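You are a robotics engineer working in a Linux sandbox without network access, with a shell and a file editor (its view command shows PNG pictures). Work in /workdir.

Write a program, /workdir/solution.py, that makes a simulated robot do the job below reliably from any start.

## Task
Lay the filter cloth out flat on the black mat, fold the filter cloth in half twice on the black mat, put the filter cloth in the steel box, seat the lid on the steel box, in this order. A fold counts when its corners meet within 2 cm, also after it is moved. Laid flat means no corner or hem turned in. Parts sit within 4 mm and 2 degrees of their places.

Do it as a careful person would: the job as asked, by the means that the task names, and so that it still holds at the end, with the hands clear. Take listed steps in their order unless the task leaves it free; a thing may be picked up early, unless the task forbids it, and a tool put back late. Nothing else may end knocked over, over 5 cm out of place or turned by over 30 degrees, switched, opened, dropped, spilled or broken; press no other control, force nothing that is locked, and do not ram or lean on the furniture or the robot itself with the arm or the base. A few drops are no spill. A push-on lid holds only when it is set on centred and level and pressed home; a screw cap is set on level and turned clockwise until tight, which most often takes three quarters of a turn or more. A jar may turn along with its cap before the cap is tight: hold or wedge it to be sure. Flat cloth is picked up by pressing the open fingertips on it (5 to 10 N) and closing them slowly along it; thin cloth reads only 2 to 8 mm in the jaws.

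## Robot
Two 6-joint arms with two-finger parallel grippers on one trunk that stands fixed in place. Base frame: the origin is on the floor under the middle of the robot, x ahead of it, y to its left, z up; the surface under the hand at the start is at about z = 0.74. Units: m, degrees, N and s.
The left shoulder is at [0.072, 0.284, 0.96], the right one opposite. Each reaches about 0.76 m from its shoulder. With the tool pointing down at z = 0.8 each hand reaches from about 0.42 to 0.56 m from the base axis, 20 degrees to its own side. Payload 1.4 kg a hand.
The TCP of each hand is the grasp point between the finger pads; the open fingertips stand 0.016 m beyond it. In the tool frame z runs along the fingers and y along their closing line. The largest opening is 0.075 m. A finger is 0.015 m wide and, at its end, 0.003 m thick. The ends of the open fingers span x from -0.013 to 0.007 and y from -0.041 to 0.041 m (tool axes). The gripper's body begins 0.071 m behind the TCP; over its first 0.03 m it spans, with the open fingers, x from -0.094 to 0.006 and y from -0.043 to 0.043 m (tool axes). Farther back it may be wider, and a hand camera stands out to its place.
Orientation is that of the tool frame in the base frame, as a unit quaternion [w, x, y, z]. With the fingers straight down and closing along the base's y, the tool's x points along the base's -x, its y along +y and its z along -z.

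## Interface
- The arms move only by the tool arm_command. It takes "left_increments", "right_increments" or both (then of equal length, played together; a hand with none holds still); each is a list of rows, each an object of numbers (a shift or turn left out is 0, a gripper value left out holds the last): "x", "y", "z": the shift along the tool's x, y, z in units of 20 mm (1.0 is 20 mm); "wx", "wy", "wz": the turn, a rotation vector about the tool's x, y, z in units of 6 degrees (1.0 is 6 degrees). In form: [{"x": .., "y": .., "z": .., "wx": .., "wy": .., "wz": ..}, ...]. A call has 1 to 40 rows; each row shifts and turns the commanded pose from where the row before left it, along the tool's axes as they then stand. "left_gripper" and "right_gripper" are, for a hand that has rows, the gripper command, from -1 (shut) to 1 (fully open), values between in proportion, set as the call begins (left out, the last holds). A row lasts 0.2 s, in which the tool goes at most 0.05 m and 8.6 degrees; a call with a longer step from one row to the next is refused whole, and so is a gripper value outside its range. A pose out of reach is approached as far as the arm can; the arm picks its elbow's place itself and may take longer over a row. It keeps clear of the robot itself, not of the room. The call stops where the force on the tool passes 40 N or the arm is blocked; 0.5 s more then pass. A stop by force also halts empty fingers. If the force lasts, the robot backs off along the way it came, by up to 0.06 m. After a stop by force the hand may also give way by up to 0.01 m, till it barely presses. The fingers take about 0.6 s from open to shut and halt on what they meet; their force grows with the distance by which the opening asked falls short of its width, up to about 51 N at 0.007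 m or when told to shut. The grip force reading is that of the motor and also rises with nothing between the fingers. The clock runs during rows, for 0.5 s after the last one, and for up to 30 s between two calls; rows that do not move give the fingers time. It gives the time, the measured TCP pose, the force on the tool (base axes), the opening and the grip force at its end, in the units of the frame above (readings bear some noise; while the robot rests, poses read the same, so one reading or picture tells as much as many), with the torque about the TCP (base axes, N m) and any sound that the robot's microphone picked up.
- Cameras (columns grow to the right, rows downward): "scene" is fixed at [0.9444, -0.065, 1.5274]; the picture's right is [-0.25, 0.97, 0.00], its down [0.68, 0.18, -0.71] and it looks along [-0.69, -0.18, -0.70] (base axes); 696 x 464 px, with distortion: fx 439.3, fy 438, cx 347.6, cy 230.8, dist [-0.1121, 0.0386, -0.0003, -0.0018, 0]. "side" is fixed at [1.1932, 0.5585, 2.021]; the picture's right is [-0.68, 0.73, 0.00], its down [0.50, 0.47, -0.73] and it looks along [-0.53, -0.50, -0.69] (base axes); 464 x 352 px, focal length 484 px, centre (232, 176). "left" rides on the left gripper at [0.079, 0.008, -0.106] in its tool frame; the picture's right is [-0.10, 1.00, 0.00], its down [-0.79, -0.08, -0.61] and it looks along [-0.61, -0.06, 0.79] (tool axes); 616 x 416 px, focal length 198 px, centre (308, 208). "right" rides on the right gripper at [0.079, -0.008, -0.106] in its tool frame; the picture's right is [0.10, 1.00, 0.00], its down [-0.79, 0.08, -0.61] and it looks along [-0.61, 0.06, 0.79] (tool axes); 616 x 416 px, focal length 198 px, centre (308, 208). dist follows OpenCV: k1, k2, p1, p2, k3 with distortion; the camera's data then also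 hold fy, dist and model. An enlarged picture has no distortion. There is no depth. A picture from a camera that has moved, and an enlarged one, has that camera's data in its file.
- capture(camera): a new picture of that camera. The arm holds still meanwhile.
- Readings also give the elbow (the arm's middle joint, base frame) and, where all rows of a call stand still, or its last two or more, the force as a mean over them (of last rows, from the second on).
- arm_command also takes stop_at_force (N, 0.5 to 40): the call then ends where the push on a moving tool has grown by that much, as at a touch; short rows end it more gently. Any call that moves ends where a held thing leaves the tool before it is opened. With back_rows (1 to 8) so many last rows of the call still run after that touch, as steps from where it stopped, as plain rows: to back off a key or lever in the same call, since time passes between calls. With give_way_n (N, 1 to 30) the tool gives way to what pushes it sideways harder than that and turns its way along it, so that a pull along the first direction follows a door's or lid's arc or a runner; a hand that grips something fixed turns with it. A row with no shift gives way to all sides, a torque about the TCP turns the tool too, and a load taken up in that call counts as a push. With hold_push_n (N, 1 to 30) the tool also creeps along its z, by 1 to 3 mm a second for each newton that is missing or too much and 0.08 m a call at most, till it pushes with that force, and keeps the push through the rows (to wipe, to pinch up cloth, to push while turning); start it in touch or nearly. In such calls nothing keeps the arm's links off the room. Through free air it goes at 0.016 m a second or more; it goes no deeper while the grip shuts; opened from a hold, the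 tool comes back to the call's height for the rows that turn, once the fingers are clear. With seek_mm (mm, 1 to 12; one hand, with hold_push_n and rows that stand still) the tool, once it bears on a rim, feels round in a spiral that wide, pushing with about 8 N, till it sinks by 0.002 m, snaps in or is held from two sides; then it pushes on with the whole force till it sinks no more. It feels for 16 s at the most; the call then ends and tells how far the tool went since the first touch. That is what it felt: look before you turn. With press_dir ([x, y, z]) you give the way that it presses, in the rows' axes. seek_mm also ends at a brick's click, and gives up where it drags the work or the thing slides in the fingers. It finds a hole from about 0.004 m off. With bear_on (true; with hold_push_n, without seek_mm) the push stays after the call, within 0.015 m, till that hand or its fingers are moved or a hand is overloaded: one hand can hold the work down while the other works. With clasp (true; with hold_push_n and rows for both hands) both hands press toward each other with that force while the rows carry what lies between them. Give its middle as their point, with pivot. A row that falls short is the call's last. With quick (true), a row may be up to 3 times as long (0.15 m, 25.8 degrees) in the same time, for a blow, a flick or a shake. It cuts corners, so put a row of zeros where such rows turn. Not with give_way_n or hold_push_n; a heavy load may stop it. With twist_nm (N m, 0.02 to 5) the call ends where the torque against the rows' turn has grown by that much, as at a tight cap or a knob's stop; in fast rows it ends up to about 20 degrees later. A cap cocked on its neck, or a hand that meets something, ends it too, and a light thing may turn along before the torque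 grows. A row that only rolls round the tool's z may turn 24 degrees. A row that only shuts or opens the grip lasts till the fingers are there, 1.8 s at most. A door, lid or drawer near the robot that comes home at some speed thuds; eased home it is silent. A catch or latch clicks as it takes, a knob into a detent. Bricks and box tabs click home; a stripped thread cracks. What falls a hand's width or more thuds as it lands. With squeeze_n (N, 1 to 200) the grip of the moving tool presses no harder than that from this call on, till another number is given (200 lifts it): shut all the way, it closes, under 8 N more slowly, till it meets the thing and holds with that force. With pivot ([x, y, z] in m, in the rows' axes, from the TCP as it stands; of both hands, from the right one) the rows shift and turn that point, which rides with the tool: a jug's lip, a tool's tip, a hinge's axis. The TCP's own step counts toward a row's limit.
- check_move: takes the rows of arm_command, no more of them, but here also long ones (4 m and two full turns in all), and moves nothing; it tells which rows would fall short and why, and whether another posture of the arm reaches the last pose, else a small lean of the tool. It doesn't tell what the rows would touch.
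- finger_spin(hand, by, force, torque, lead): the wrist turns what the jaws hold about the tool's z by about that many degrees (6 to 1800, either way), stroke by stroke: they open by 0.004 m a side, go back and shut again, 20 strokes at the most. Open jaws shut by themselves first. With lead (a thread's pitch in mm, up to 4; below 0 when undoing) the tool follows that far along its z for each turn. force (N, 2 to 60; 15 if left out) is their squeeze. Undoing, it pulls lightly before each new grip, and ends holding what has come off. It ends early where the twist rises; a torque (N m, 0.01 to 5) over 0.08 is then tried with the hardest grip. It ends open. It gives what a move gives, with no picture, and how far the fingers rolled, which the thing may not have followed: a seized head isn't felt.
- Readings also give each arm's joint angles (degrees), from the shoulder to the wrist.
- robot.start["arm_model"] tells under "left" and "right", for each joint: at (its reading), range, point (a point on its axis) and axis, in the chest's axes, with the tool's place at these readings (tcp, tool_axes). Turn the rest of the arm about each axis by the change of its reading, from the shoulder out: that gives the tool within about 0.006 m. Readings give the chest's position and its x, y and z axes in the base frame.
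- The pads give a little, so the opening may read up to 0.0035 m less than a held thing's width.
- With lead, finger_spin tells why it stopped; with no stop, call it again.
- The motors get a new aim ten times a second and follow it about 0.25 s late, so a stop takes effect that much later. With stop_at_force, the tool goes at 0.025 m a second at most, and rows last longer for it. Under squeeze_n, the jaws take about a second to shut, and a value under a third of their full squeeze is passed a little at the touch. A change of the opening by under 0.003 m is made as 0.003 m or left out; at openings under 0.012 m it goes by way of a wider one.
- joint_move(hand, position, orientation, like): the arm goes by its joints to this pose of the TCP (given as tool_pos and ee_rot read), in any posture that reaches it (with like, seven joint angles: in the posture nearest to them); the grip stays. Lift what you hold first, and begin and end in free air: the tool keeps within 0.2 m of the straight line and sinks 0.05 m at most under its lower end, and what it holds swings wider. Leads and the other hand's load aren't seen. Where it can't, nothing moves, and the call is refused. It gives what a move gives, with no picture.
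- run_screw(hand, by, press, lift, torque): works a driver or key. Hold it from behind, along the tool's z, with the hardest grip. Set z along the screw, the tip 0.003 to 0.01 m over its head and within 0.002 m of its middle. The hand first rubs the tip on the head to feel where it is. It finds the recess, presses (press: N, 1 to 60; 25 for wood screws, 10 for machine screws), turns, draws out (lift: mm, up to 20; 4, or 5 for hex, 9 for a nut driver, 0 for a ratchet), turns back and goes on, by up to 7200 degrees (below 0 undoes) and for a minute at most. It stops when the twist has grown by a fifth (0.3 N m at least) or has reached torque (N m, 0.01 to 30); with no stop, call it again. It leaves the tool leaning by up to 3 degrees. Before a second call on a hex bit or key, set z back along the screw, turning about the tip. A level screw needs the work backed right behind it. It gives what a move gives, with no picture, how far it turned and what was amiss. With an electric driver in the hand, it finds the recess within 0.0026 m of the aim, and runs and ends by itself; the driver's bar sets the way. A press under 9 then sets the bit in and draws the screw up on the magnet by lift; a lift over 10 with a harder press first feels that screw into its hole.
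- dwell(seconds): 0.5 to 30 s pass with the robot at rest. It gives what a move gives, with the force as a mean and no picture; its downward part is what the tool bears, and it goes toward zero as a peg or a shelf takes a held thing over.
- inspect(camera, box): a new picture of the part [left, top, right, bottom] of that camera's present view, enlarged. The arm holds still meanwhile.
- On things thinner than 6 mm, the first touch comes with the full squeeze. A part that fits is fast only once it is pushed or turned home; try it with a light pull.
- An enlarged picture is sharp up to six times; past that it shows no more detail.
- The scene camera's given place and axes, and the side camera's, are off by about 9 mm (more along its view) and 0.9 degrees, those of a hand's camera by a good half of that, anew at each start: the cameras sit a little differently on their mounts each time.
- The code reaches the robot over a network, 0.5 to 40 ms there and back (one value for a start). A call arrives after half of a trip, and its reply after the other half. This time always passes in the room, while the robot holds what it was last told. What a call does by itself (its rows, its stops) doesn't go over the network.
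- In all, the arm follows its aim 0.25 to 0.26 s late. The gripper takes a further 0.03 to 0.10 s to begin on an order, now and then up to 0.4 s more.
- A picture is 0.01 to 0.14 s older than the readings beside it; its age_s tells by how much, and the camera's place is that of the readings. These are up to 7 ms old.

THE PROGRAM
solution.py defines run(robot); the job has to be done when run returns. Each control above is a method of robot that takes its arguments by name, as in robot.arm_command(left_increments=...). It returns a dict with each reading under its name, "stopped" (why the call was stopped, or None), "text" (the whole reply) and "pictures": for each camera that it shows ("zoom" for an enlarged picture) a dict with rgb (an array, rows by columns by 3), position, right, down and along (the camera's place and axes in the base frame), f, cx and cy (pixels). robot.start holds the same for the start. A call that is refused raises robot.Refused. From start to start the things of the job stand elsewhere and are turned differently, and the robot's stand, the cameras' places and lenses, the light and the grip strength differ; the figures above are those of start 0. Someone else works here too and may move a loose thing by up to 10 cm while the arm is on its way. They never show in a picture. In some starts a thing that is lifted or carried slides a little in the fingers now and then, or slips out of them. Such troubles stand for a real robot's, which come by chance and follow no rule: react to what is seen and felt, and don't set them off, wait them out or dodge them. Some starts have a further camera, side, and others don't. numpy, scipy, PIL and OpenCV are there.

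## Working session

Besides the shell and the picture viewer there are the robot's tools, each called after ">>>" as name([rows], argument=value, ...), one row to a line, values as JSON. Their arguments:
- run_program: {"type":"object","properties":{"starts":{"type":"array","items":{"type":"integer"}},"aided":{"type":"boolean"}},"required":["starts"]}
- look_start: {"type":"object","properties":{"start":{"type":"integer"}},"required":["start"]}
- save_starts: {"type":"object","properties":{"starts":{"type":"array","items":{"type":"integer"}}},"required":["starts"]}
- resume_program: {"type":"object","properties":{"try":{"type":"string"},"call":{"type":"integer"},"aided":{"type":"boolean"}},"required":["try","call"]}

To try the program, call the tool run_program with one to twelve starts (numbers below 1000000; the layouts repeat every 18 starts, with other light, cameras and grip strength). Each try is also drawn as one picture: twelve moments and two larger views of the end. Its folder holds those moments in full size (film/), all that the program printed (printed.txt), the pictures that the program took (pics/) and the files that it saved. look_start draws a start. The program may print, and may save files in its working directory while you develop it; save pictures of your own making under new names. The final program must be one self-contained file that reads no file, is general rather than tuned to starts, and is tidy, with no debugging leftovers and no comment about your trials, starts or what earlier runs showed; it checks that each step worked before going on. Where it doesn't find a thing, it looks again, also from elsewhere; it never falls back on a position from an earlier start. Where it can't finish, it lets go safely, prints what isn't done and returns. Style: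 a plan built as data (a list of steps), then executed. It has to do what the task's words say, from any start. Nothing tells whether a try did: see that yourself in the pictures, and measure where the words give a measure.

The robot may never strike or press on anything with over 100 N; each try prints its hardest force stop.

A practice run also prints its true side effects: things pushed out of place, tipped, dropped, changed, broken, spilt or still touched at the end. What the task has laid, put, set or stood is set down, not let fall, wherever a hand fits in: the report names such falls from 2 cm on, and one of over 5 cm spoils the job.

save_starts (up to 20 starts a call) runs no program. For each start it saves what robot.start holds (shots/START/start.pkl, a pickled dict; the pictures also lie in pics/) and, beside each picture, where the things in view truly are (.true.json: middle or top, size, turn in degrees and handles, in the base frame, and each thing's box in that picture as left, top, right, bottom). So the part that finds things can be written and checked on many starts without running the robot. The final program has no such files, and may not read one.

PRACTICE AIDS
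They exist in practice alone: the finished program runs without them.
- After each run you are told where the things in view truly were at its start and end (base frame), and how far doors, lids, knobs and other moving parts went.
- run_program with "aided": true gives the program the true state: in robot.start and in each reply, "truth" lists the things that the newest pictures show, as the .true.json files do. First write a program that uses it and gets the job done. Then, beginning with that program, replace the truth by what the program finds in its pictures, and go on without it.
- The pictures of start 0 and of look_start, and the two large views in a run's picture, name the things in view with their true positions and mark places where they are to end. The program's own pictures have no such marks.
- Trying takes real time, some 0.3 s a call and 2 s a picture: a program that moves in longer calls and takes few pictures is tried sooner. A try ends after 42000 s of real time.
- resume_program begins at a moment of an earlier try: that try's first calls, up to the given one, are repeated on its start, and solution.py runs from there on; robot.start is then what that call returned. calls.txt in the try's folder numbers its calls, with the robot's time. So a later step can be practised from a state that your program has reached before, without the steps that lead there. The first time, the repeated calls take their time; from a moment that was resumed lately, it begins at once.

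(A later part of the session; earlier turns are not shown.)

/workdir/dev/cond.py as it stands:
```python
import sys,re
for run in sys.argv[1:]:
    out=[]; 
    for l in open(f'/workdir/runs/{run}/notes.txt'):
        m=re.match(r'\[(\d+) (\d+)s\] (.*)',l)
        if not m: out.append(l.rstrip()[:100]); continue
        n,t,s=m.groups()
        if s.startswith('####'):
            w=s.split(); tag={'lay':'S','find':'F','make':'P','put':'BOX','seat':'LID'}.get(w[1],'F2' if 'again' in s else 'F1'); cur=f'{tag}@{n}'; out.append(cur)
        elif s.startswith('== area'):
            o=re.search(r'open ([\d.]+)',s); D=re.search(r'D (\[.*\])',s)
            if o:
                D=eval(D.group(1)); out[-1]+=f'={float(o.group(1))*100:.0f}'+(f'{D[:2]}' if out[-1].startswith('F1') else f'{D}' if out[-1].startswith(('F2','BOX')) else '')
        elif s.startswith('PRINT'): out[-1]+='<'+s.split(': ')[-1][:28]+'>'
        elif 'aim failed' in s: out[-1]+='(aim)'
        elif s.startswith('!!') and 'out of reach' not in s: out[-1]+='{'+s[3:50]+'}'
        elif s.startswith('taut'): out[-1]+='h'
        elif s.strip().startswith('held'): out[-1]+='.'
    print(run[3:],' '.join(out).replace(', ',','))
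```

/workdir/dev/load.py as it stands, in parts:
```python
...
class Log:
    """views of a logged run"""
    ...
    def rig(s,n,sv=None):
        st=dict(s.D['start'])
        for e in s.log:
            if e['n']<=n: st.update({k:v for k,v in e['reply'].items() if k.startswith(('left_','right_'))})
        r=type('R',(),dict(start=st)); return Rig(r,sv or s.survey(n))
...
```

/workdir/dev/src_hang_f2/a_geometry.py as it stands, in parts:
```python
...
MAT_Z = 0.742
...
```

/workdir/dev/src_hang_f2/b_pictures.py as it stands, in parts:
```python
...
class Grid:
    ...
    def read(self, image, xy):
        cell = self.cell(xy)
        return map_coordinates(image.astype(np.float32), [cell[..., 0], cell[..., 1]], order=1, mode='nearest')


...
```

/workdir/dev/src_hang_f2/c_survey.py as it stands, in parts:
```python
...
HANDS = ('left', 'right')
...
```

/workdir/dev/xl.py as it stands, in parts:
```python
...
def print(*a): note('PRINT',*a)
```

```bash
cd /workdir; python3 dev/cond.py $(ls runs | grep ^026); sed -n '/#### fold the cloth in half 1/,$p' runs/026_start1/notes.txt | cut -c1-260
```

```text
_start1 F@12=28 S@26.=39 S@45.h=87 S@70.h=97 F1@99..=50[13,28] F2@142.=25[7,25,31,35,41,51] BOX@182.=28[9,17,21,24,28,36]
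_start10 F@12=27 S@26.=37 S@45.h=48 S@74.h=97 S@100.h=99 F1@127..=51[3,12] F2@170.{stopped in row 11 (right hand): the arm was blo}<a corner was lost on the way>{the right forearm leant on something,up to 9 N}{the right forearm leant on something,up to 8 N}=45[8,9,233,233,239,240]
_start12 F@12=28 S@26.=39 S@45..h=64 S@81.h=99 F1@110..=51[9,15] F2@149.=25[8,13,15,15,16,18] BOX@190.=28[10,11,18,31,42,47]
_start13 F@12=25 S@26.=36 S@45.h=52 S@74.h=97 S@99.h=99 F1@127..=50[6,17] F2@178.=26[9,10,16,18,19,19] BOX@220.=27[17,21,25,26,29,42]
_start14 F@12=29 S@26.=44 S@48.{stopped in row 2 (right hand): the held thing l}.h=65 S@84.h=100 F1@113.{stopped in row 4 (left hand): the force on the }.=51[4,11] F2@152.=26[9,11,11,17,17,25] BOX@195...<the folded cloth cannot be t>=24[6,20,25,26,26,40]
_start15 F@12=22 S@26.=42 S@45.h=60 S@71.h=95 S@97.h=99 S@123.h=99 F1@153.{stopped in row 3 (left hand): the held thing le}..=51[12,18] F2@220.=29[25,73,94,163,174,197] BOX@265.=26[22,51,71,158,179,199]
_start17 F@12=29 S@26.=51 S@45.h=64 S@70..h=63 S@106.h=96 S@130.h=99 S@156.{stopped in row 3 (left hand): the force on the }<a corner was lost on the way>=96
_start2 F@12=27 S@26.=40 S@45.h=98 S@72.h=100 F1@97..=49[15,15] F2@136{stopped in row 3 (left hand): the held thing le}..=28[32,45,73,198,202,227] BOX@187.=27[32,38,67,176,182,212]
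_start4 F@12=27 S@26.=43 S@45.h=61 S@70.h=100 F1@100..=50[9,10] F2@151.=28[19,93,98,126,135,153] BOX@192.=27[16,18,70,77,86,94]
_start5 F@12=29 S@26.=48 S@45.h=85 S@72.h=98 F1@99..=51[2,8] F2@150.=25[9,11,12,165,166,169] BOX@193.=29[14,53,66,151,174,179]
_start7 F@12=30 S@26.=31 S@45...h=44 S@98.h=97 F1@124..=50[6,21] F2@163.=27[10,22,27,140,160,160] BOX@205.=27[16,22,33,35,53,64]
_start8 F@12=28 S@26.=31 S@45.=38 S@64.h=52 S@93.h=81 S@118.h{stopped in row 8 (left hand): the held thing le}<a corner was lost on the way>=61 S@146.=34
[99 129s] #### fold the cloth in half 1
[104 138s]  miss [6, 2]
[105 138s]    line r [-1, 3]
[108 142s]  miss [4, -2]
[109 142s]    line r [-3, 0]
[109 142s] press r [200.  38.] in -89 face 1 tilt 36 z2 off 4,0 F13 step 0.0 |
[110 144s]   swept w22 lag -0 z2.1
[112 146s]    held r w22 z8 pinch 0 tool [[-18, 144, 14]]
[118 157s]  miss [-3, 4]
[119 157s]    line l [-1, 5]
[122 160s]  miss [0, -1]
[123 160s]    line l [0, -1]
[123 160s] press l [-128.   30.] in 91 face 1 tilt 6 z-0 off -0,-1 F13 step 0.0 |
[124 163s]   swept w25 lag -0 z-0.8
[126 164s]    held l w25 z10 pinch 0 tool [[14, 138, 0]]
[128 169s]   span [287, 301]
[130 169s]    hanging tips z [167, 168] span 0.297 w [25, 22] corners(fwd,left,z) [[-12, 164, 21], [6, 157, 27], [11, -161, 25], [17, -134, 16]] D [20, 30, 291, 299, 318, 326]
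[133 173s]    laid tips z [12, 7] span 0.294 w [25, 22] corners(fwd,left,z) [[136, 159, 11], [137, 167, 1], [143, -160, 27], [147, -135, 18]] D [13, 27, 294, 303, 319, 328]
[142 180s] == area 0.0489 open 0.500 top 0.769 [[-136, 134, 1], [-128, 133, 11], [191, 139, 27], [165, 143, 18]] D [13, 28, 293, 302, 319, 328]
[142 180s] shape [158, 336] fill 0.967
[142 180s] folded_once True
[142 180s] #### fold the cloth in half again 1
[142 180s] fold plan 1.888 [-133, 132] [-129, -7]
[148 193s]  miss [-2, -3] [1, 3]
[148 193s] press l [166. 147.] in -109 face -19 tilt 22 z1 off -2,-3 F10 step 3.2 | press r [196. -13.] in 135 face 45 tilt 30 z3 off 1,3 F10 step 2.6 |
[149 196s]   swept w25 lag 13 z1.9 w25 lag 7 z2.7
[152 198s]    held l w25 z6 pinch 19 tool [[-7, 0, -4], [-28, -9, -1]] r w25 z13 pinch 25 tool [[-65, 78, 46], [-57, 98, 55]]
[157 201s]   snap 0 pic154 [[-136, 133, 1], [-123, 130, 11], [138, 115, 92], [128, 131, 78]] D [17, 23, 260, 274, 275, 289] tips [126, 129, 70] [147, 5, 73] w [25, 25]
[162 205s]   snap 2 pic159 [[-136, 133, 1], [-123, 130, 11], [-91, 106, 78], [-78, 124, 76]] D [17, 22, 78, 79, 93, 95] tips [-75, 127, 69] [-70, 8, 74] w [25, 25]
[167 207s]   snap 6 pic164 [[-136, 133, 1], [-128, 132, 5], [-137, 105, 23], [-122, 119, 24]] D [9, 21, 24, 30, 34, 36] tips [-117, 124, 18] [-121, 6, 11] w [25, 25]
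[173 209s]   snap end pic170 [[-136, 133, 1], [-128, 132, 5], [-136, 107, 22], [-121, 122, 23]] D [9, 21, 22, 29, 31, 33] tips [-118, 126, 16] [-124, 8, 13] w [25, 25]
[182 221s] == area 0.0231 open 0.250 top 0.775 [[-136, 133, 1], [-129, 134, 3], [-158, 129, 13], [-111, 130, 33]] D [7, 25, 31, 35, 41, 51]
[182 221s] shape [159, 160] fill 0.912
[182 221s] folded_twice True
[182 221s] #### put the cloth in the box 1
[187 230s]  miss [5, 4]
[190 234s]  miss [0, 0]
[190 234s] press r [16. 64.] in 178 face 88 tilt 0 z1 off 0,-0 F10 step 6.0 |
[191 238s]   swept w31 lag 19 z2.0
[193 239s]    held r w31 z25 pinch 21 tool [[-58, 92, 44], [-46, 112, 85], [-43, 116, 86], [-41, 138, 79]]
[197 245s]   snap 1 pic195 [[-57, -62, 1], [-51, -68, 2], [-61, -38, 1], [-45, -62, 7]] D [9, 10, 13, 24, 29, 32] tips [-174, 562, 300] [-100, -121, 133] w [176, 28]
[201 247s]   snap 4 pic199 [[-47, -170, 1], [-43, -177, 3], [-50, -145, 1], [-33, -172, 15]] D [8, 16, 20, 25, 33, 35] tips [-174, 562, 300] [-101, -271, 111] w [176, 28]
[205 250s]   snap 6 pic203 [[-40, -245, 3], [-37, -253, 4], [-30, -226, 3], [-23, -261, 9]] D [9, 17, 21, 24, 28, 36] tips [-173, 562, 301] [-103, -387, 19] w [176, 28]
[212 258s] == area 0.0187 open 0.280 top 0.778 [[-40, -245, 3], [-37, -253, 3], [-30, -226, 3], [-23, -261, 9]] D [9, 17, 21, 24, 28, 36]
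[212 258s] boxed [212, 203, 215, 303] [0, 0, 0, 0]
[212 258s] boxed True
```

View /workdir/runs/026_start1/film.png

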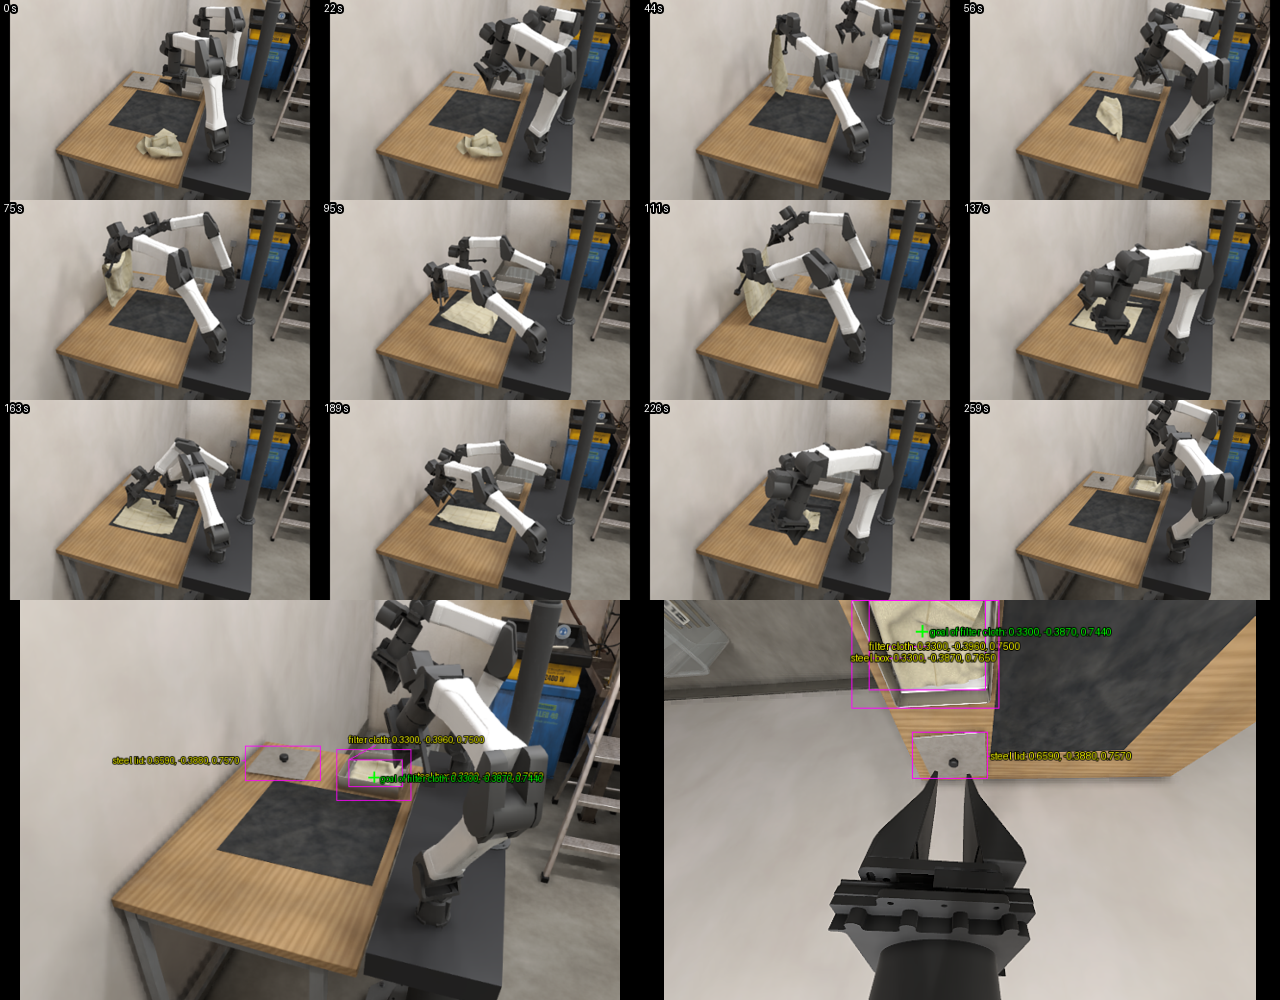

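```bash
cd /workdir && for n in 12 13 14 4; do echo "--- $n"; sed -n '/#### fold the cloth in half 1/,$p' runs/026_start$n/notes.txt | grep -v -e ' miss' -e ' line ' -e shape -e folded_ -e boxed -e span | cut -c1-235 | sed 's/, /,/g'; done
```

```text
--- 12
[110 139s] #### fold the cloth in half 1
[120 152s] press l [139.  39.] in -89 face 1 tilt 36 z1 off 1,-1 F13 step 0.0 |
[121 154s]   swept w21 lag -2 z-0.0
[123 156s]    held l w21 z6 pinch 2 tool [[-20,-141,0]]
[130 167s] press r [-186.   32.] in 91 face 1 tilt 6 z-0 off -1,-1 F13 step 0.0 |
[131 169s]   swept w22 lag 1 z-0.5
[133 170s]    held r w22 z10 pinch -1 tool [[6,139,0]]
[149 186s] == area 0.0503 open 0.510 top 0.763 [[138,-55,5],[-177,-40,9],[-183,-47,21],[136,-52,13]] D [9,15,313,315,319,321]
[149 186s] #### fold the cloth in half again 1
[149 186s] fold plan 2.171 [-183,95] [-185,-43]
[158 203s] press l [144. 106.] in -137 face -47 tilt 30 z1 off -2,-1 F10 step 3.2 | press r [142. -54.] in 135 face 45 tilt 30 z3 off 0,4 F7 step 2.6 |
[159 207s]   swept w18 lag 9 z0.6 w22 lag 9 z3.9
[162 208s]    held l w18 z14 pinch 23 tool [[-66,-90,63],[-80,-91,46]] r w21 z17 pinch 23 tool [[8,1,-2],[-6,1,-19]]
[167 211s]   snap 0 pic164 [[89,-43,71],[-179,-41,9],[-176,-51,21],[86,-46,92]] D [16,21,270,271,275,278] tips [95,87,74] [96,-36,75] w [18,21]
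[172 215s]   snap 2 pic169 [[-122,-38,74],[-180,-41,9],[-177,-51,22],[-133,-46,89]] D [17,20,77,80,87,93] tips [-125,82,73] [-124,-29,73] w [18,21]
[177 217s]   snap 6 pic174 [[-168,-34,17],[-180,-41,9],[-178,-52,21],[-180,-41,33]] D [16,16,16,21,21,24] tips [-174,76,16] [-173,-26,14] w [18,21]
[181 217s]   snap end pic178 [[-168,-34,17],[-180,-41,9],[-178,-52,21],[-180,-41,33]] D [16,16,16,21,21,24] tips [-174,76,16] [-173,-26,14] w [18,21]
[190 225s] == area 0.0243 open 0.250 top 0.761 [[-171,-48,14],[-183,-44,5],[-181,-56,14],[-188,-53,16]] D [8,13,15,15,16,18]
[190 225s] #### put the cloth in the box 1
[195 234s] press r [-23.  19.] in 179 face 89 tilt 4 z1 off 2,2 F8 step 6.0 |
[197 239s]   swept w101 lag 27 z2.3
[199 241s]    held r w98 z26 pinch 13 tool [[72,110,20],[77,126,27],[69,141,38],[78,140,24]]
[203 246s]   snap 1 pic201 [[-181,-108,17],[-171,-64,7],[-184,-65,17],[-179,-76,12]] D [13,15,16,32,43,46] tips [-228,517,300] [-103,-122,130] w [178,85]
[207 249s]   snap 4 pic205 [[-178,-187,25],[-158,-153,4],[-170,-150,14],[-167,-163,10]] D [14,15,16,30,39,45] tips [-228,517,300] [-102,-272,107] w [178,86]
[211 252s]   snap 6 pic209 [[-181,-274,10],[-166,-235,11],[-172,-229,18],[-169,-245,11]] D [10,11,18,31,42,47] tips [-228,517,300] [-102,-389,19] w [178,85]
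[218 260s] == area 0.0205 open 0.280 top 0.770 [[-181,-274,10],[-166,-235,11],[-172,-229,18],[-169,-245,11]] D [10,11,18,31,42,47]
--- 13
[127 162s] #### fold the cloth in half 1
[145 182s] press r [128.  32.] in -87 face 3 tilt 36 z0 off -0,0 F12 step 0.0 |
[146 185s]   swept w21 lag 0 z1.7
[148 186s]    held r w21 z11 pinch -0 tool [[-9,141,18]]
[159 200s] press l [-197.   12.] in 93 face 3 tilt 6 z2 off -0,0 F16 step 0.0 |
[160 203s]   swept w21 lag -2 z2.7
[162 204s]    held l w21 z7 pinch 2 tool [[13,-137,-7]]
[178 219s] == area 0.0511 open 0.500 top 0.754 [[-188,91,1],[-181,75,1],[131,92,1],[131,86,3]] D [6,17,312,312,319,319]
[178 219s] #### fold the cloth in half again 1
[178 219s] fold plan 2.127 [-187,88] [-189,-64]
[186 233s] press l [132.  90.] in -136 face -46 tilt 32 z3 off -1,-5 F8 step 2.6 | press r [136. -68.] in 135 face 45 tilt 28 z1 off -0,6 F10 step 3.2 |
[187 236s]   swept w30 lag 6 z4.2 w18 lag 12 z1.0
[190 237s]    held l w30 z8 pinch 26 tool [[0,1,-1],[6,0,-10]] r w18 z2 pinch 20 tool [[-72,90,55],[-73,100,53]]
[195 240s]   snap 0 pic192 [[-179,97,2],[-180,75,1],[75,82,71],[81,73,71]] D [11,22,264,265,270,270] tips [81,72,70] [87,-55,73] w [30,18]
[200 244s]   snap 2 pic197 [[-179,97,2],[-180,75,1],[-125,86,72],[-129,74,72]] D [13,22,87,89,89,90] tips [-130,72,69] [-132,-53,73] w [30,18]
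[205 246s]   snap 6 pic202 [[-180,97,1],[-180,75,1],[-172,87,17],[-176,76,13]] D [12,13,20,22,22,25] tips [-177,74,10] [-183,-47,16] w [30,18]
[211 248s]   snap end pic208 [[-180,96,2],[-180,75,1],[-173,84,22],[-178,73,19]] D [12,18,21,24,24,29] tips [-177,73,15] [-178,-51,15] w [30,18]
[220 256s] == area 0.0246 open 0.260 top 0.764 [[-181,94,2],[-180,75,1],[-183,90,10],[-184,81,15]] D [9,10,16,18,19,19]
[220 256s] #### put the cloth in the box 1
[225 265s] press r [-35.  15.] in -179 face 91 tilt 0 z-1 off 1,4 F6 step 6.0 |
[226 269s]   swept w39 lag 16 z-0.1
[228 270s]    held r w36 z11 pinch 24 tool [[-71,96,56],[-85,86,62],[-64,99,70],[-82,97,74]]
[232 276s]   snap 1 pic230 [[-40,-78,1],[-59,-79,1],[-28,-86,15],[-50,-78,18]] D [19,19,20,20,24,35] tips [-252,520,302] [-104,-121,130] w [180,36]
[236 278s]   snap 4 pic234 [[-34,-184,3],[-54,-185,1],[-21,-192,24],[-44,-181,22]] D [20,22,24,26,26,41] tips [-252,520,302] [-104,-272,109] w [180,36]
[240 281s]   snap 6 pic238 [[-28,-257,3],[-39,-244,3],[-15,-278,8],[-38,-270,16]] D [17,21,25,26,29,42] tips [-252,520,302] [-106,-386,17] w [180,36]
[247 289s] == area 0.0228 open 0.270 top 0.766 [[-28,-257,3],[-39,-244,3],[-15,-278,8],[-38,-270,16]] D [17,21,25,26,29,42]
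--- 14
[113 150s] #### fold the cloth in half 1
[119 160s] press r [202.  27.] in -90 face -0 tilt 36 z1 off 4,0 F13 step 0.0 |
[120 162s]   swept w21 lag 0 z1.7
[122 164s]    held r w21 z9 pinch -0 tool [[-8,-145,16]]
[132 179s] !! stopped in row 4 (left hand): the force on the tool passed its limit at 40 N (the readings are from after the stop); the commanded
[133 179s] press l [-127.   28.] in 90 face -0 tilt 6 z1 off -1,-1 F2 step 0.0 |
[134 181s]   swept w24 lag -0 z1.0
[136 182s]    held l w24 z7 pinch 0 tool [[17,-146,-5]]
[152 199s] == area 0.0517 open 0.510 top 0.754 [[-128,139,1],[-125,141,1],[200,140,6],[190,143,8]] D [4,11,315,318,325,328]
[152 199s] #### fold the cloth in half again 1
[152 199s] fold plan 2.138 [-130,141] [-126,-9]
[161 217s] press l [203. 136.] in -139 face -49 tilt 32 z1 off 3,-5 F9 step 2.6 | press r [203. -17.] in 135 face 45 tilt 32 z3 off -2,1 F9 step 3.2 |
[162 221s]   swept w21 lag 4 z1.5 w21 lag 4 z4.1
[165 223s]    held l w21 z5 pinch 28 tool [[8,0,-12],[-9,0,-15]] r w21 z17 pinch 28 tool [[-58,84,52],[-50,95,63]]
[170 226s]   snap 0 pic167 [[-128,139,1],[-118,146,1],[144,125,88],[141,132,72]] D [12,18,269,277,278,286] tips [148,120,74] [155,6,87] w [21,21]
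[175 230s]   snap 2 pic172 [[-128,139,1],[-118,146,1],[-75,134,84],[-63,137,74]] D [12,16,92,94,98,99] tips [-70,122,71] [-60,12,83] w [21,21]
[180 232s]   snap 6 pic177 [[-128,139,1],[-120,146,1],[-128,134,24],[-114,138,18]] D [11,16,20,22,24,27] tips [-123,124,11] [-116,9,14] w [21,21]
[186 234s]   snap end pic183 [[-128,139,1],[-120,146,1],[-123,132,27],[-109,136,21]] D [11,16,25,27,28,30] tips [-116,122,15] [-111,11,17] w [21,21]
[195 242s] == area 0.0253 open 0.260 top 0.768 [[-128,139,1],[-120,146,1],[-137,146,1],[-113,146,6]] D [9,11,11,17,17,25]
[195 242s] #### put the cloth in the box 1
[198 248s] !! right hand out of reach,approached as far as the arm can: row 1 (row 1: joint 4 at its end (1 is at the shoulder); short by 0.012
[199 249s] !! right hand out of reach,approached as far as the arm can: row 1 (row 1: joint 4 at its end (1 is at the shoulder); short by 0.034
[200 250s] !! right hand out of reach,approached as far as the arm can: row 1 (row 1: joint 4 at its end (1 is at the shoulder); short by 0.031
[201 251s] !! right hand out of reach,approached as far as the arm can: row 1 (row 1: joint 4 at its end (1 is at the shoulder); short by 0.032
[202 252s] !! right hand out of reach,approached as far as the arm can: row 1 (row 1: joint 4 at its end (1 is at the shoulder); short by 0.037
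[203 252s] !! right hand out of reach,approached as far as the arm can: row 1 (row 1: joint 4 at its end (1 is at the shoulder); short by 0.029
[203 252s] press r [33. 65.] in 176 face 86 tilt 4 z127 off 8,14 F1 step 6.0 |
[204 255s] !! right hand out of reach,approached as far as the arm can: row 1 (row 1: joint 4 at its end (1 is at the shoulder); short by 0.037
[204 255s]   swept w0 lag 12 z138.8
[205 256s] !! right hand out of reach,approached as far as the arm can: row 1 (row 1: joint 4 at its end (1 is at the shoulder); short by 0.03 
[206 256s]    held r w0 z152 pinch 28 tool [[-57,107,170],[-56,114,176],[-48,121,175],[-54,131,177]]
[207 257s] !! right hand out of reach,approached as far as the arm can: row 1 (row 1: joint 4 at its end (1 is at the shoulder); short by 0.029
[209 259s] !! right hand out of reach,approached as far as the arm can: row 1 (row 1: joint 4 at its end (1 is at the shoulder); short by 0.036
[217 272s] press r [33. 65.] in 176 face 86 tilt 8 z1 off 10,-4 F26 step 8.4 |
[218 276s]   swept w0 lag 26 z-0.8
[220 277s]    held r w0 z3 pinch 14 tool [[-50,93,94],[-36,119,99],[-29,127,98],[-32,135,104]]
[231 296s] press r [24. 66.] in 176 face 86 tilt 0 z1 off 25,1 F24 step 4.2 |
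[232 300s]   swept w0 lag 9 z-4.1
[234 301s]    held r w0 z0 pinch 31 tool [[-84,70,26],[-73,91,35],[-66,101,37],[-74,110,41]]
[237 306s] PRINT put the cloth in the box: the folded cloth cannot be taken
[242 311s] == area 0.0238 open 0.240 top 0.773 [[-128,139,1],[-123,142,1],[-148,141,1],[-116,117,6]] D [6,20,25,26,26,40]
--- 4
[100 127s] #### fold the cloth in half 1
[118 148s] press r [109.  23.] in -90 face 0 tilt 36 z0 off 2,-1 F15 step 0.0 |
[119 151s]   swept w22 lag 4 z1.3
[121 152s]    held r w22 z12 pinch -4 tool [[-14,143,13]]
[132 167s] press l [-219.   20.] in 90 face 0 tilt 6 z-1 off -2,-1 F12 step 0.0 |
[133 170s]   swept w23 lag -4 z-1.6
[135 171s]    held l w23 z11 pinch 4 tool [[17,146,11]]
[151 187s] == area 0.0519 open 0.500 top 0.755 [[-216,142,2],[-218,133,2],[108,145,3],[108,141,12]] D [9,10,324,324,326,326]
[151 187s] #### fold the cloth in half again 1
[151 187s] fold plan 2.422 [-220,142] [-211,-11]
[159 201s] press l [109. 143.] in -135 face -45 tilt 32 z-1 off 0,-6 F10 step 2.6 | press r [114. -16.] in 135 face 45 tilt 34 z3 off 4,5 F9 step 2.6 |
[160 204s]   swept w20 lag 11 z-0.0 w23 lag 6 z3.2
[163 206s]    held l w20 z63 pinch 21 tool [[21,-10,-11],[54,18,34]] r w23 z13 pinch 26 tool [[-85,99,22],[-68,86,82]]
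[168 208s]   snap 0 pic165 [[-147,189,1],[-217,132,7],[102,120,1],[82,124,137]] D [90,138,258,274,319,326] tips [60,128,72] [65,4,77] w [20,23]
[173 213s]   snap 2 pic170 [[-147,190,1],[-217,132,7],[-51,60,20],[-173,145,95]] D [91,99,107,163,167,181] tips [-159,130,74] [-152,6,72] w [20,23]
[178 215s]   snap 6 pic175 [[-147,193,1],[-217,132,7],[-98,79,14],[-224,140,36]] D [31,93,100,125,130,142] tips [-210,127,15] [-206,5,12] w [20,22]
[183 216s]   snap end pic180 [[-147,193,1],[-217,132,7],[-95,79,14],[-224,140,36]] D [31,93,100,126,133,144] tips [-209,127,15] [-196,8,15] w [20,22]
[192 224s] == area 0.0270 open 0.280 top 0.776 [[-147,193,1],[-218,133,1],[-95,79,14],[-232,145,-1]] D [19,93,98,126,135,153]
[192 224s] #### put the cloth in the box 1
[197 233s] press r [-58.  81.] in 175 face 85 tilt 10 z1 off -0,0 F9 step 6.0 |
[199 237s]   swept w65 lag 12 z3.3
[201 239s]    held r w32 z17 pinch 28 tool [[6,3,0],[-77,50,82],[-12,117,78],[-20,129,89]]
[205 244s]   snap 1 pic203 [[-38,-141,15],[-78,-55,1],[-36,-97,24],[-67,-42,1]] D [17,45,64,67,96,104] tips [-274,562,299] [-103,-121,132] w [178,32]
[209 247s]   snap 4 pic207 [[-13,-207,44],[-77,-167,1],[-25,-202,37],[-62,-158,1]] D [15,17,68,72,82,87] tips [-273,562,300] [-104,-272,112] w [178,32]
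[213 250s]   snap 6 pic211 [[-8,-305,3],[-73,-236,5],[-23,-294,3],[-57,-233,3]] D [16,19,70,77,87,95] tips [-273,562,300] [-105,-389,18] w [178,32]
[220 257s] == area 0.0202 open 0.270 top 0.775 [[-8,-304,3],[-73,-236,5],[-23,-294,3],[-57,-233,3]] D [16,18,70,77,86,94]
```

```bash
cd /workdir && cat > dev/calls.py <<'EOF'
# calls.py run a b : joint readings, aims and texts of the calls
exec(open('/workdir/dev/load.py').read())
L=Log(sys.argv[1]); hs=[h for h in HANDS if len(sys.argv)<5 or h[0] in sys.argv[4]]
for e in L.log:
    if int(sys.argv[2])<=e['n']<=int(sys.argv[3]) and e['name'] not in('capture','inspect'):
        r=e['reply']; a=e['args']; rig=L.rig(e['n']); nx=L.D['states'].get(e['n']+1) or L.D['states'].get(e['n'])
        odd=' '.join(l for l in r['text'].split('\n') if not l.startswith(('left_','right_','chest','time_s','truth','stops so far')))
        print(e['n'],e['name'][:5],f"t{r['time_s']:.1f}",{k[0]:len(v) for k,v in a.items() if 'incre' in k},{k[0]+'g':round(v,2) for k,v in a.items() if 'gripper' in k},odd[:int(sys.argv[5]) if len(sys.argv)>5 else 150])
        for i,h in enumerate(rig.hands):
            if h.name in hs and (h.name+'_increments' in a or e['name']!='arm_command'): print('     ',h.name[0],'q',np.degrees(h.q).round().astype(int),'aim-q',np.degrees(nx['hands'][i]['aim']-h.q).round(1),'tip',((h.tip-[0,0,MAT_Z])*1e3).round().astype(int),'F',h.force.round().astype(int),'w',round(h.width*1e3,1))
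EOF
python3 dev/calls.py 026_start14 187 200 r 400; python3 dev/calls.py 026_start14 123 134 l 200;  python3 dev/calls.py 026_start4 156 166 l 300
```

```text
187 arm_c t235.4 {'l': 2, 'r': 2} {'lg': -0.52, 'rg': -0.52} left joints allow a turn about the tool's z of: [10.0, -230.0] right joints allow a turn about the tool's z of: [230.0, -10.0]
      r q [ 34  25 159 -45  31 101] aim-q [-0.9  3.8  1.4 -4.7  2.7 -1. ] tip [-111   10   17] F [1 0 2] w 17.8
188 arm_c t237.5 {'l': 7, 'r': 7} {} left joints allow a turn about the tool's z of: [10.0, -240.0] right joints allow a turn about the tool's z of: [240.0, -10.0]
      r q [ 29   0 161 -19  33 106] aim-q [-1.6  0.9  2.  -1.5  3.1  0.9] tip [-120  -18   77] F [ 4  4 -3] w 17.8
189 arm_c t241.7 {'l': 18, 'r': 18} {} left joints allow a turn about the tool's z of: [130.0, -130.0] right joints allow a turn about the tool's z of: [120.0, -130.0]
      r q [ 40 -18  94  76   0   0] aim-q [-3.  -0.7  1.4  0.1  1.7  1.5] tip [-182  -76  337] F [-1 -3 -5] w 17.8
196 arm_c t247.0 {'l': 17, 'r': 17} {'rg': 0.23} left joints allow a turn about the tool's z of: [120.0, -120.0] right joints allow a turn about the tool's z of: [0.0, -60.0]
      r q [37 70 20 88 12 50] aim-q [-1.  -2.2  8.9 -4.6  2.8  1.9] tip [ 18  69 103] F [-5 -3  0] w 45.8
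198 arm_c t248.1 {'r': 6} {} right hand out of reach, approached as far as the arm can: row 1 (row 1: joint 4 at its end (1 is at the shoulder); short by 0.012 m and 3.0 degrees) right joints allow a turn about the tool's z of: [0.0, -60.0]
      r q [37 70 20 88 12 50] aim-q [  1.2   6.6  10.2 -11.5  -2.8   1.5] tip [ 19  69 103] F [0 1 2] w 45.8
199 arm_c t249.0 {'r': 6} {} right hand out of reach, approached as far as the arm can: row 1 (row 1: joint 4 at its end (1 is at the shoulder); short by 0.034 m and 1.0 degrees) right joints allow a turn about the tool's z of: [0.0, -60.0]
      r q [36 70 23 88 12 50] aim-q [  1.8   9.6   7.4 -12.8  -4.   -1.3] tip [12 63 93] F [ 4  3 -1] w 45.8
200 arm_c t249.8 {'r': 18} {} right hand out of reach, approached as far as the arm can: row 1 (row 1: joint 4 at its end (1 is at the shoulder); short by 0.031 m and 1.0 degrees) right joints allow a turn about the tool's z of: [0.0, -60.0]
      r q [36 69 24 88 12 51] aim-q [  1.8  11.3   7.9 -15.4  -4.2  -1.8] tip [10 61 99] F [ 8  5 -2] w 45.8
123 arm_c t166.4 {'r': 10} {} right joints allow a turn about the tool's z of: [80.0, -160.0]
124 arm_c t170.8 {'l': 19} {'lg': -0.09} left joints allow a turn about the tool's z of: [50.0, -60.0]
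      l q [-51  42  77  56   3  48] aim-q [-0.8 -0.2 -0.5 -2.2  2.7  1.8] tip [-115   32   83] F [-5  7  0] w 33.6
126 arm_c t172.7 {'l': 5} {} left joints allow a turn about the tool's z of: [170.0, -60.0]
      l q [-51  47  84  44   4  50] aim-q [-0.6 -0.   1.7 -2.3  2.6  1.1] tip [-113   29   16] F [ 2 -1  3] w 33.6
127 arm_c t173.9 {'l': 3} {} left joints allow a turn about the tool's z of: [170.0, -70.0]
      l q [-51  47  85  41   4  48] aim-q [-0.5  0.1  1.3 -2.   2.5 -0.3] tip [-112   29    9] F [0 0 1] w 33.6
128 arm_c t175.1 {'l': 3} {} left joints allow a turn about the tool's z of: [170.0, -60.0]
      l q [-51  49  86  40   4  49] aim-q [-0.4  3.6  2.3 -2.8  2.5  1.2] tip [-114   30   -1] F [ 1  1 17] w 33.6
130 arm_c t176.3 {'l': 3} {} left joints allow a turn about the tool's z of: [170.0, -60.0]
      l q [-51  48  82  44   4  49] aim-q [ 0.2 -2.7 -0.4  0.6  1.8  1. ] tip [-108   29   14] F [-1  1 -3] w 33.6
131 arm_c t177.4 {'l': 3} {} left joints allow a turn about the tool's z of: [170.0, -60.0]
      l q [-51  48  83  43   4  49] aim-q [-0.4 -2.7  1.5 -2.   2.4  1. ] tip [-108   26   11] F [ 4 -3 -1] w 33.6
132 arm_c t178.7 {'l': 4} {} left joints allow a turn about the tool's z of: [170.0, -70.0] stopped in row 4 (left hand): the force on the tool passed its limit at 40 N (the readings are from after the stop); the commanded pose i
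      l q [-51  49  84  41   4  49] aim-q [0. 0. 0. 0. 0. 0.] tip [-110   27    1] F [ 0 -1  2] w 33.6
134 arm_c t181.4 {'l': 8} {'lg': -1.0} left joints allow a turn about the tool's z of: [170.0, -70.0]
      l q [-51  48  85  40   5  49] aim-q [ 0.3 -1.   0.9 -1.3  1.  -0.9] tip [-108   28    1] F [ 2 -4  2] w 2.4
157 arm_c t198.3 {'l': 5, 'r': 5} {} left joints allow a turn about the tool's z of: [100.0, -140.0] right joints allow a turn about the tool's z of: [140.0, -90.0]
      l q [-20  76  33  41 -16 -19] aim-q [-0.5 -0.5  1.7 -1.4  1.   0.9] tip [ 98 133   8] F [ 7 -2  1] w 38.3
158 arm_c t199.4 {'l': 3, 'r': 3} {} left joints allow a turn about the tool's z of: [100.0, -140.0] right joints allow a turn about the tool's z of: [30.0, -90.0]
      l q [-20  76  34  39 -16 -19] aim-q [-0.5 -2.7  2.3 -2.5  0.7  0.6] tip [ 99 133   5] F [ 8 -2 -2] w 38.3
159 arm_c t200.8 {'l': 4, 'r': 4} {} left joints allow a turn about the tool's z of: [100.0, -140.0] right joints allow a turn about the tool's z of: [140.0, -100.0]
      l q [-20  76  34  39 -16 -19] aim-q [-0.5  2.1  3.8  0.1  1.1 -0.9] tip [ 99 134  -1] F [ 5 -1 10] w 38.2
160 arm_c t203.8 {'l': 10, 'r': 10} {'lg': -1.0, 'rg': -1.0} left joints allow a turn about the tool's z of: [100.0, -130.0] right joints allow a turn about the tool's z of: [140.0, -100.0]
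      l q [-19  79  30  41 -19 -16] aim-q [-0.8  2.1  4.   1.7 -0.6  1. ] tip [ 96 126   0] F [-1  3  6] w 2.0
161 arm_c t205.5 {'l': 4, 'r': 4} {} left joints allow a turn about the tool's z of: [100.0, 0.0] right joints allow a turn about the tool's z of: [10.0, -100.0]
      l q [-19  76  24  45 -22 -17] aim-q [ 0.5  0.8  2.8  0.  -0.9 -0.9] tip [113 118  63] F [-6  1  2] w 2.0
164 arm_c t208.5 {'l': 11, 'r': 11} {} left joints allow a turn about the tool's z of: [90.0, -150.0] right joints allow a turn about the tool's z of: [150.0, -90.0]
      l q [-18  44  93  -7 -30 -26] aim-q [ 0.6 -2.5  1.2 -1.9 -0.7 -1.2] tip [ 60 128  72] F [ 7 -3 -3] w 2.0
```

```bash
cd /workdir && for n in 2 5 7 10 15; do echo "--- $n"; sed -n '/#### fold the cloth in half again 1/,$p' runs/026_start$n/notes.txt | grep -v -e ' miss' -e ' line ' -e shape -e folded_ -e boxed -e span -e 'snap 6' -e 'snap 4' -e 'snap 2'| cut -c1-200 | sed 's/, /,/g'; done
```

```text
--- 2
[136 173s] #### fold the cloth in half again 1
[136 173s] fold plan 2.889 [-219,140] [-214,-8]
[142 184s] press l [129. 136.] in -138 face -48 tilt 42 z5 off 0,-4 F9 step 2.6 | press r [110. -14.] in 123 face 33 tilt 34 z4 off -1,5 F9 step 2.6 |
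[143 187s]   swept w0 lag 19 z4.7 w24 lag 8 z4.5
[144 189s] !! stopped in row 3 (left hand): the held thing left the tool; the commanded pose is now the measured one
[146 189s]    held l w0 z15 pinch 13 tool [[10,12,7],[18,1,-9]] r w24 z10 pinch 24 tool [[-56,87,70],[-48,103,59]]
[154 199s] press l [106. 122.] in -138 face -48 tilt 38 z6 off 1,-4 F10 step 4.5 |
[155 202s]   swept w24 lag 17 z5.7
[157 204s]    held l w24 z11 pinch 15 tool [[0,2,7],[4,19,-10]]
[162 206s]   snap 0 pic159 [[59,108,69],[99,109,10],[-218,127,2],[-184,158,1]] D [46,71,257,286,287,318] tips [59,110,74] [66,8,72] w [24,24]
[178 215s]   snap end pic175 [[-213,120,25],[-55,16,19],[-218,127,2],[-186,159,1]] D [25,45,53,189,195,198] tips [-211,124,22] [-205,19,22] w [24,24]
[187 227s] == area 0.0256 open 0.280 top 0.776 [[-250,122,1],[-50,17,19],[-218,127,2],[-187,159,1]] D [32,45,73,198,202,227]
[187 227s] #### put the cloth in the box 1
[192 236s] press r [-65.  73.] in 178 face 88 tilt 10 z3 off 3,3 F10 step 6.0 |
[193 240s]   swept w44 lag 7 z6.7
[195 242s]    held r w44 z16 pinch 33 tool [[40,-34,-26],[-51,71,78],[-21,100,73],[-11,129,86]]
[199 247s]   snap 1 pic197 [[-99,-13,5],[-136,-153,145],[-73,-66,1],[-50,-89,2]] D [33,59,90,179,180,201] tips [-288,561,303] [-103,-120,128] w [180,40]
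[214 260s] == area 0.0153 open 0.270 top 0.782 [[-60,-220,10],[-142,-416,12],[-53,-257,3],[-31,-280,3]] D [32,38,67,176,182,212]
--- 5
[150 182s] #### fold the cloth in half again 1
[150 182s] fold plan 2.225 [-196,100] [-198,-55]
[161 200s] press l [131. 110.] in -134 face -44 tilt 28 z3 off 1,-1 F9 step 2.6 | press r [133. -49.] in 135 face 45 tilt 34 z3 off 2,1 F10 step 3.2 |
[162 204s]   swept w21 lag 7 z2.9 w17 lag 10 z2.7
[165 206s]    held l w21 z16 pinch 25 tool [[-60,-85,66],[-70,-89,76]] r w17 z5 pinch 22 tool [[2,2,0],[6,-11,-2]]
[170 209s]   snap 0 pic167 [[-188,-51,4],[49,-38,44],[127,-37,1],[-196,-46,1]] D [10,89,241,249,315,323] tips [77,84,71] [78,-32,73] w [21,17]
[184 215s]   snap end pic181 [[-190,-50,4],[-192,-38,16],[-55,46,20],[-196,-46,1]] D [8,17,17,161,166,169] tips [-184,81,15] [-190,-41,14] w [19,17]
[193 223s] == area 0.0252 open 0.250 top 0.778 [[-189,-51,2],[-193,-45,12],[-55,46,19],[-196,-46,1]] D [9,11,12,165,166,169]
[193 223s] #### put the cloth in the box 1
[198 232s] press r [-41.  31.] in -179 face 91 tilt 8 z1 off -0,-2 F5 step 6.0 |
[200 237s]   swept w108 lag 25 z2.4
[202 238s]    held r w40 z-0 pinch 15 tool [[-30,-1,-32],[70,106,-8],[76,127,8],[74,132,15]]
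[206 244s]   snap 1 pic204 [[-168,-95,2],[-191,-135,20],[-82,-119,149],[-160,-83,1]] D [14,50,63,170,171,172] tips [-239,516,301] [-102,-121,130] w [179,40]
[221 257s] == area 0.0227 open 0.290 top 0.785 [[-165,-244,7],[-189,-290,16],[-80,-395,20],[-156,-234,3]] D [14,53,66,151,174,179]
--- 7
[163 215s] #### fold the cloth in half again 1
[163 215s] fold plan 2.167 [-138,92] [-142,-47]
[172 233s] press l [186. 102.] in -136 face -46 tilt 28 z2 off 4,-1 F8 step 2.6 | press r [184. -63.] in 130 face 40 tilt 32 z3 off 1,5 F8 step 2.6 |
[173 236s]   swept w21 lag 4 z3.1 w19 lag 5 z3.2
[176 237s]    held l w21 z5 pinch 28 tool [[-76,-90,47],[-72,-85,62]] r w19 z6 pinch 27 tool [[5,-6,2],[-1,1,-12]]
[181 240s]   snap 0 pic178 [[176,-39,1],[-132,-36,1],[-140,-55,5],[125,-50,78]] D [21,93,269,275,308,316] tips [136,82,74] [134,-43,71] w [21,19]
[196 247s]   snap end pic193 [[-16,42,7],[-132,-36,1],[-143,-55,5],[-129,-41,25]] D [22,25,28,140,141,160] tips [-123,70,15] [-125,-30,15] w [21,19]
[205 255s] == area 0.0235 open 0.270 top 0.775 [[-16,42,7],[-132,-36,1],[-143,-55,3],[-139,-61,10]] D [10,22,27,140,160,160]
[205 255s] #### put the cloth in the box 1
[210 264s] press r [19. 11.] in 179 face 89 tilt 12 z2 off 2,4 F6 step 6.0 |
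[212 269s]   swept w101 lag 19 z3.6
[214 271s]    held r w32 z15 pinch 21 tool [[-23,4,11],[63,114,34],[83,116,12],[81,128,27]]
[218 276s]   snap 1 pic216 [[-167,-130,28],[-131,-81,1],[-155,-89,1],[-155,-106,4]] D [17,25,35,36,51,67] tips [-197,470,301] [-103,-120,132] w [181,32]
[233 290s] == area 0.0165 open 0.270 top 0.771 [[-199,-294,29],[-178,-240,3],[-192,-245,10],[-199,-266,12]] D [16,22,33,35,53,64]
--- 10
[170 215s] #### fold the cloth in half again 1
[170 215s] fold plan 2.357 [-152,94] [-154,-59]
[178 229s] press l [175. 102.] in -134 face -44 tilt 26 z2 off 2,-7 F7 step 3.2 | press r [185. -57.] in 138 face 48 tilt 38 z5 off 1,4 F8 step 2.6 |
[179 233s]   swept w18 lag 10 z1.9 w25 lag 4 z5.7
[182 234s]    held l w18 z13 pinch 22 tool [[-70,-90,58],[-64,-92,65]] r w23 z7 pinch 28 tool [[6,4,-12],[15,4,-8]]
[183 238s] !! stopped in row 11 (right hand): the arm was blocked; the commanded pose is now the measured one
[183 238s] PRINT fold the cloth in half again: a corner was lost on the way
[187 247s] !! the right forearm leant on something,up to 9 N
[188 248s] !! the right forearm leant on something,up to 8 N
[189 249s] !! right hand out of reach,approached as far as the arm can: row 1 (row 1: the arm would meet the other arm; short by 0.022 m and 4.
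[190 250s] !! right hand out of reach,approached as far as the arm can: row 1 (row 1: the arm can't take that pose from this posture; short by 
[192 254s] anchor right True
[200 256s] == area 0.0435 open 0.450 top 0.776 [[-145,-60,10],[84,-101,6],[83,-109,3],[-151,-56,7]] D [8,9,233,233,239,240]
--- 15
[220 283s] #### fold the cloth in half again 1
[220 283s] fold plan 2.082 [-175,126] [-173,-10]
[231 303s] press l [153. 140.] in -133 face -43 tilt 30 z0 off 4,-5 F9 step 3.2 | press r [155. -22.] in 132 face 42 tilt 30 z1 off -2,3 F6 step 3.2 |
[232 307s]   swept w18 lag 10 z1.0 w20 lag 5 z1.9
[235 309s]    held l w15 z33 pinch 22 tool [[1,-3,-4],[20,4,15]] r w20 z30 pinch 27 tool [[-59,94,52],[-46,95,76]]
[240 312s]   snap 0 pic237 [[130,113,111],[151,103,11],[-160,125,1],[-100,165,9]] D [73,103,257,259,310,312] tips [107,124,77] [105,-3,82] w [15,20]
[256 320s]   snap end pic253 [[-168,109,19],[-24,22,32],[-160,125,1],[-100,165,9]] D [25,73,89,164,169,173] tips [-166,112,13] [-161,2,14] w [15,20]
[265 328s] == area 0.0273 open 0.290 top 0.774 [[-186,129,1],[-23,23,32],[-161,125,1],[-100,165,9]] D [25,73,94,163,174,197]
[265 328s] #### put the cloth in the box 1
[270 338s] press r [-6. 73.] in -179 face 91 tilt 8 z1 off 1,3 F8 step 6.0 |
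[271 342s]   swept w48 lag 7 z3.7
[273 343s]    held r w48 z18 pinch 33 tool [[33,6,-43],[-76,47,65],[-32,106,77],[-36,127,87]]
[277 348s]   snap 1 pic275 [[-59,-57,1],[-127,-91,170],[-67,-84,1],[-31,-119,41]] D [28,64,79,163,179,185] tips [-218,562,303] [-100,-121,142] w [176,46]
[292 362s] == area 0.0185 open 0.260 top 0.788 [[-49,-237,3],[-144,-406,46],[-51,-259,3],[-28,-304,11]] D [22,51,71,158,179,199]
```

```bash
cd /workdir && cat dev/sh2.py; python3 dev/sh2.py 4 400 026_start4:155,162,165,167 026_start15:224,234,237,239 026_start7:168,176,178,181 026_start13:182,189,192,194
```

```text
# sh2.py cols w run:n ... raw pictures from several runs
exec(open('/workdir/dev/load.py').read())
cols,w=int(sys.argv[1]),int(sys.argv[2]); ims=[]; L={}
for a in sys.argv[3:]:
    run,ns=a.split(':'); G=L.setdefault(run,Log(run))
    for n in map(int,ns.split(',')):
        p=next(iter(G.by[n]['reply']['pictures'].values())); im=cv2.imdecode(np.frombuffer(p['rgb'],np.uint8),1)[:,:,::-1].copy()
        im=cv2.resize(im,(w,int(w*im.shape[0]/im.shape[1])),interpolation=cv2.INTER_AREA)
        cv2.putText(im,f"{run[4:]} {n} {G.by[n]['args']['camera']}",(4,16),0,.55,(0,255,255),2); ims.append(im)
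sheet(ims,cols)Traceback (most recent call last):
  File "/workdir/dev/sh2.py", line 7, in <module>
    p=next(iter(G.by[n]['reply']['pictures'].values())); im=cv2.imdecode(np.frombuffer(p['rgb'],np.uint8),1)[:,:,::-1].copy()
StopIteration
```

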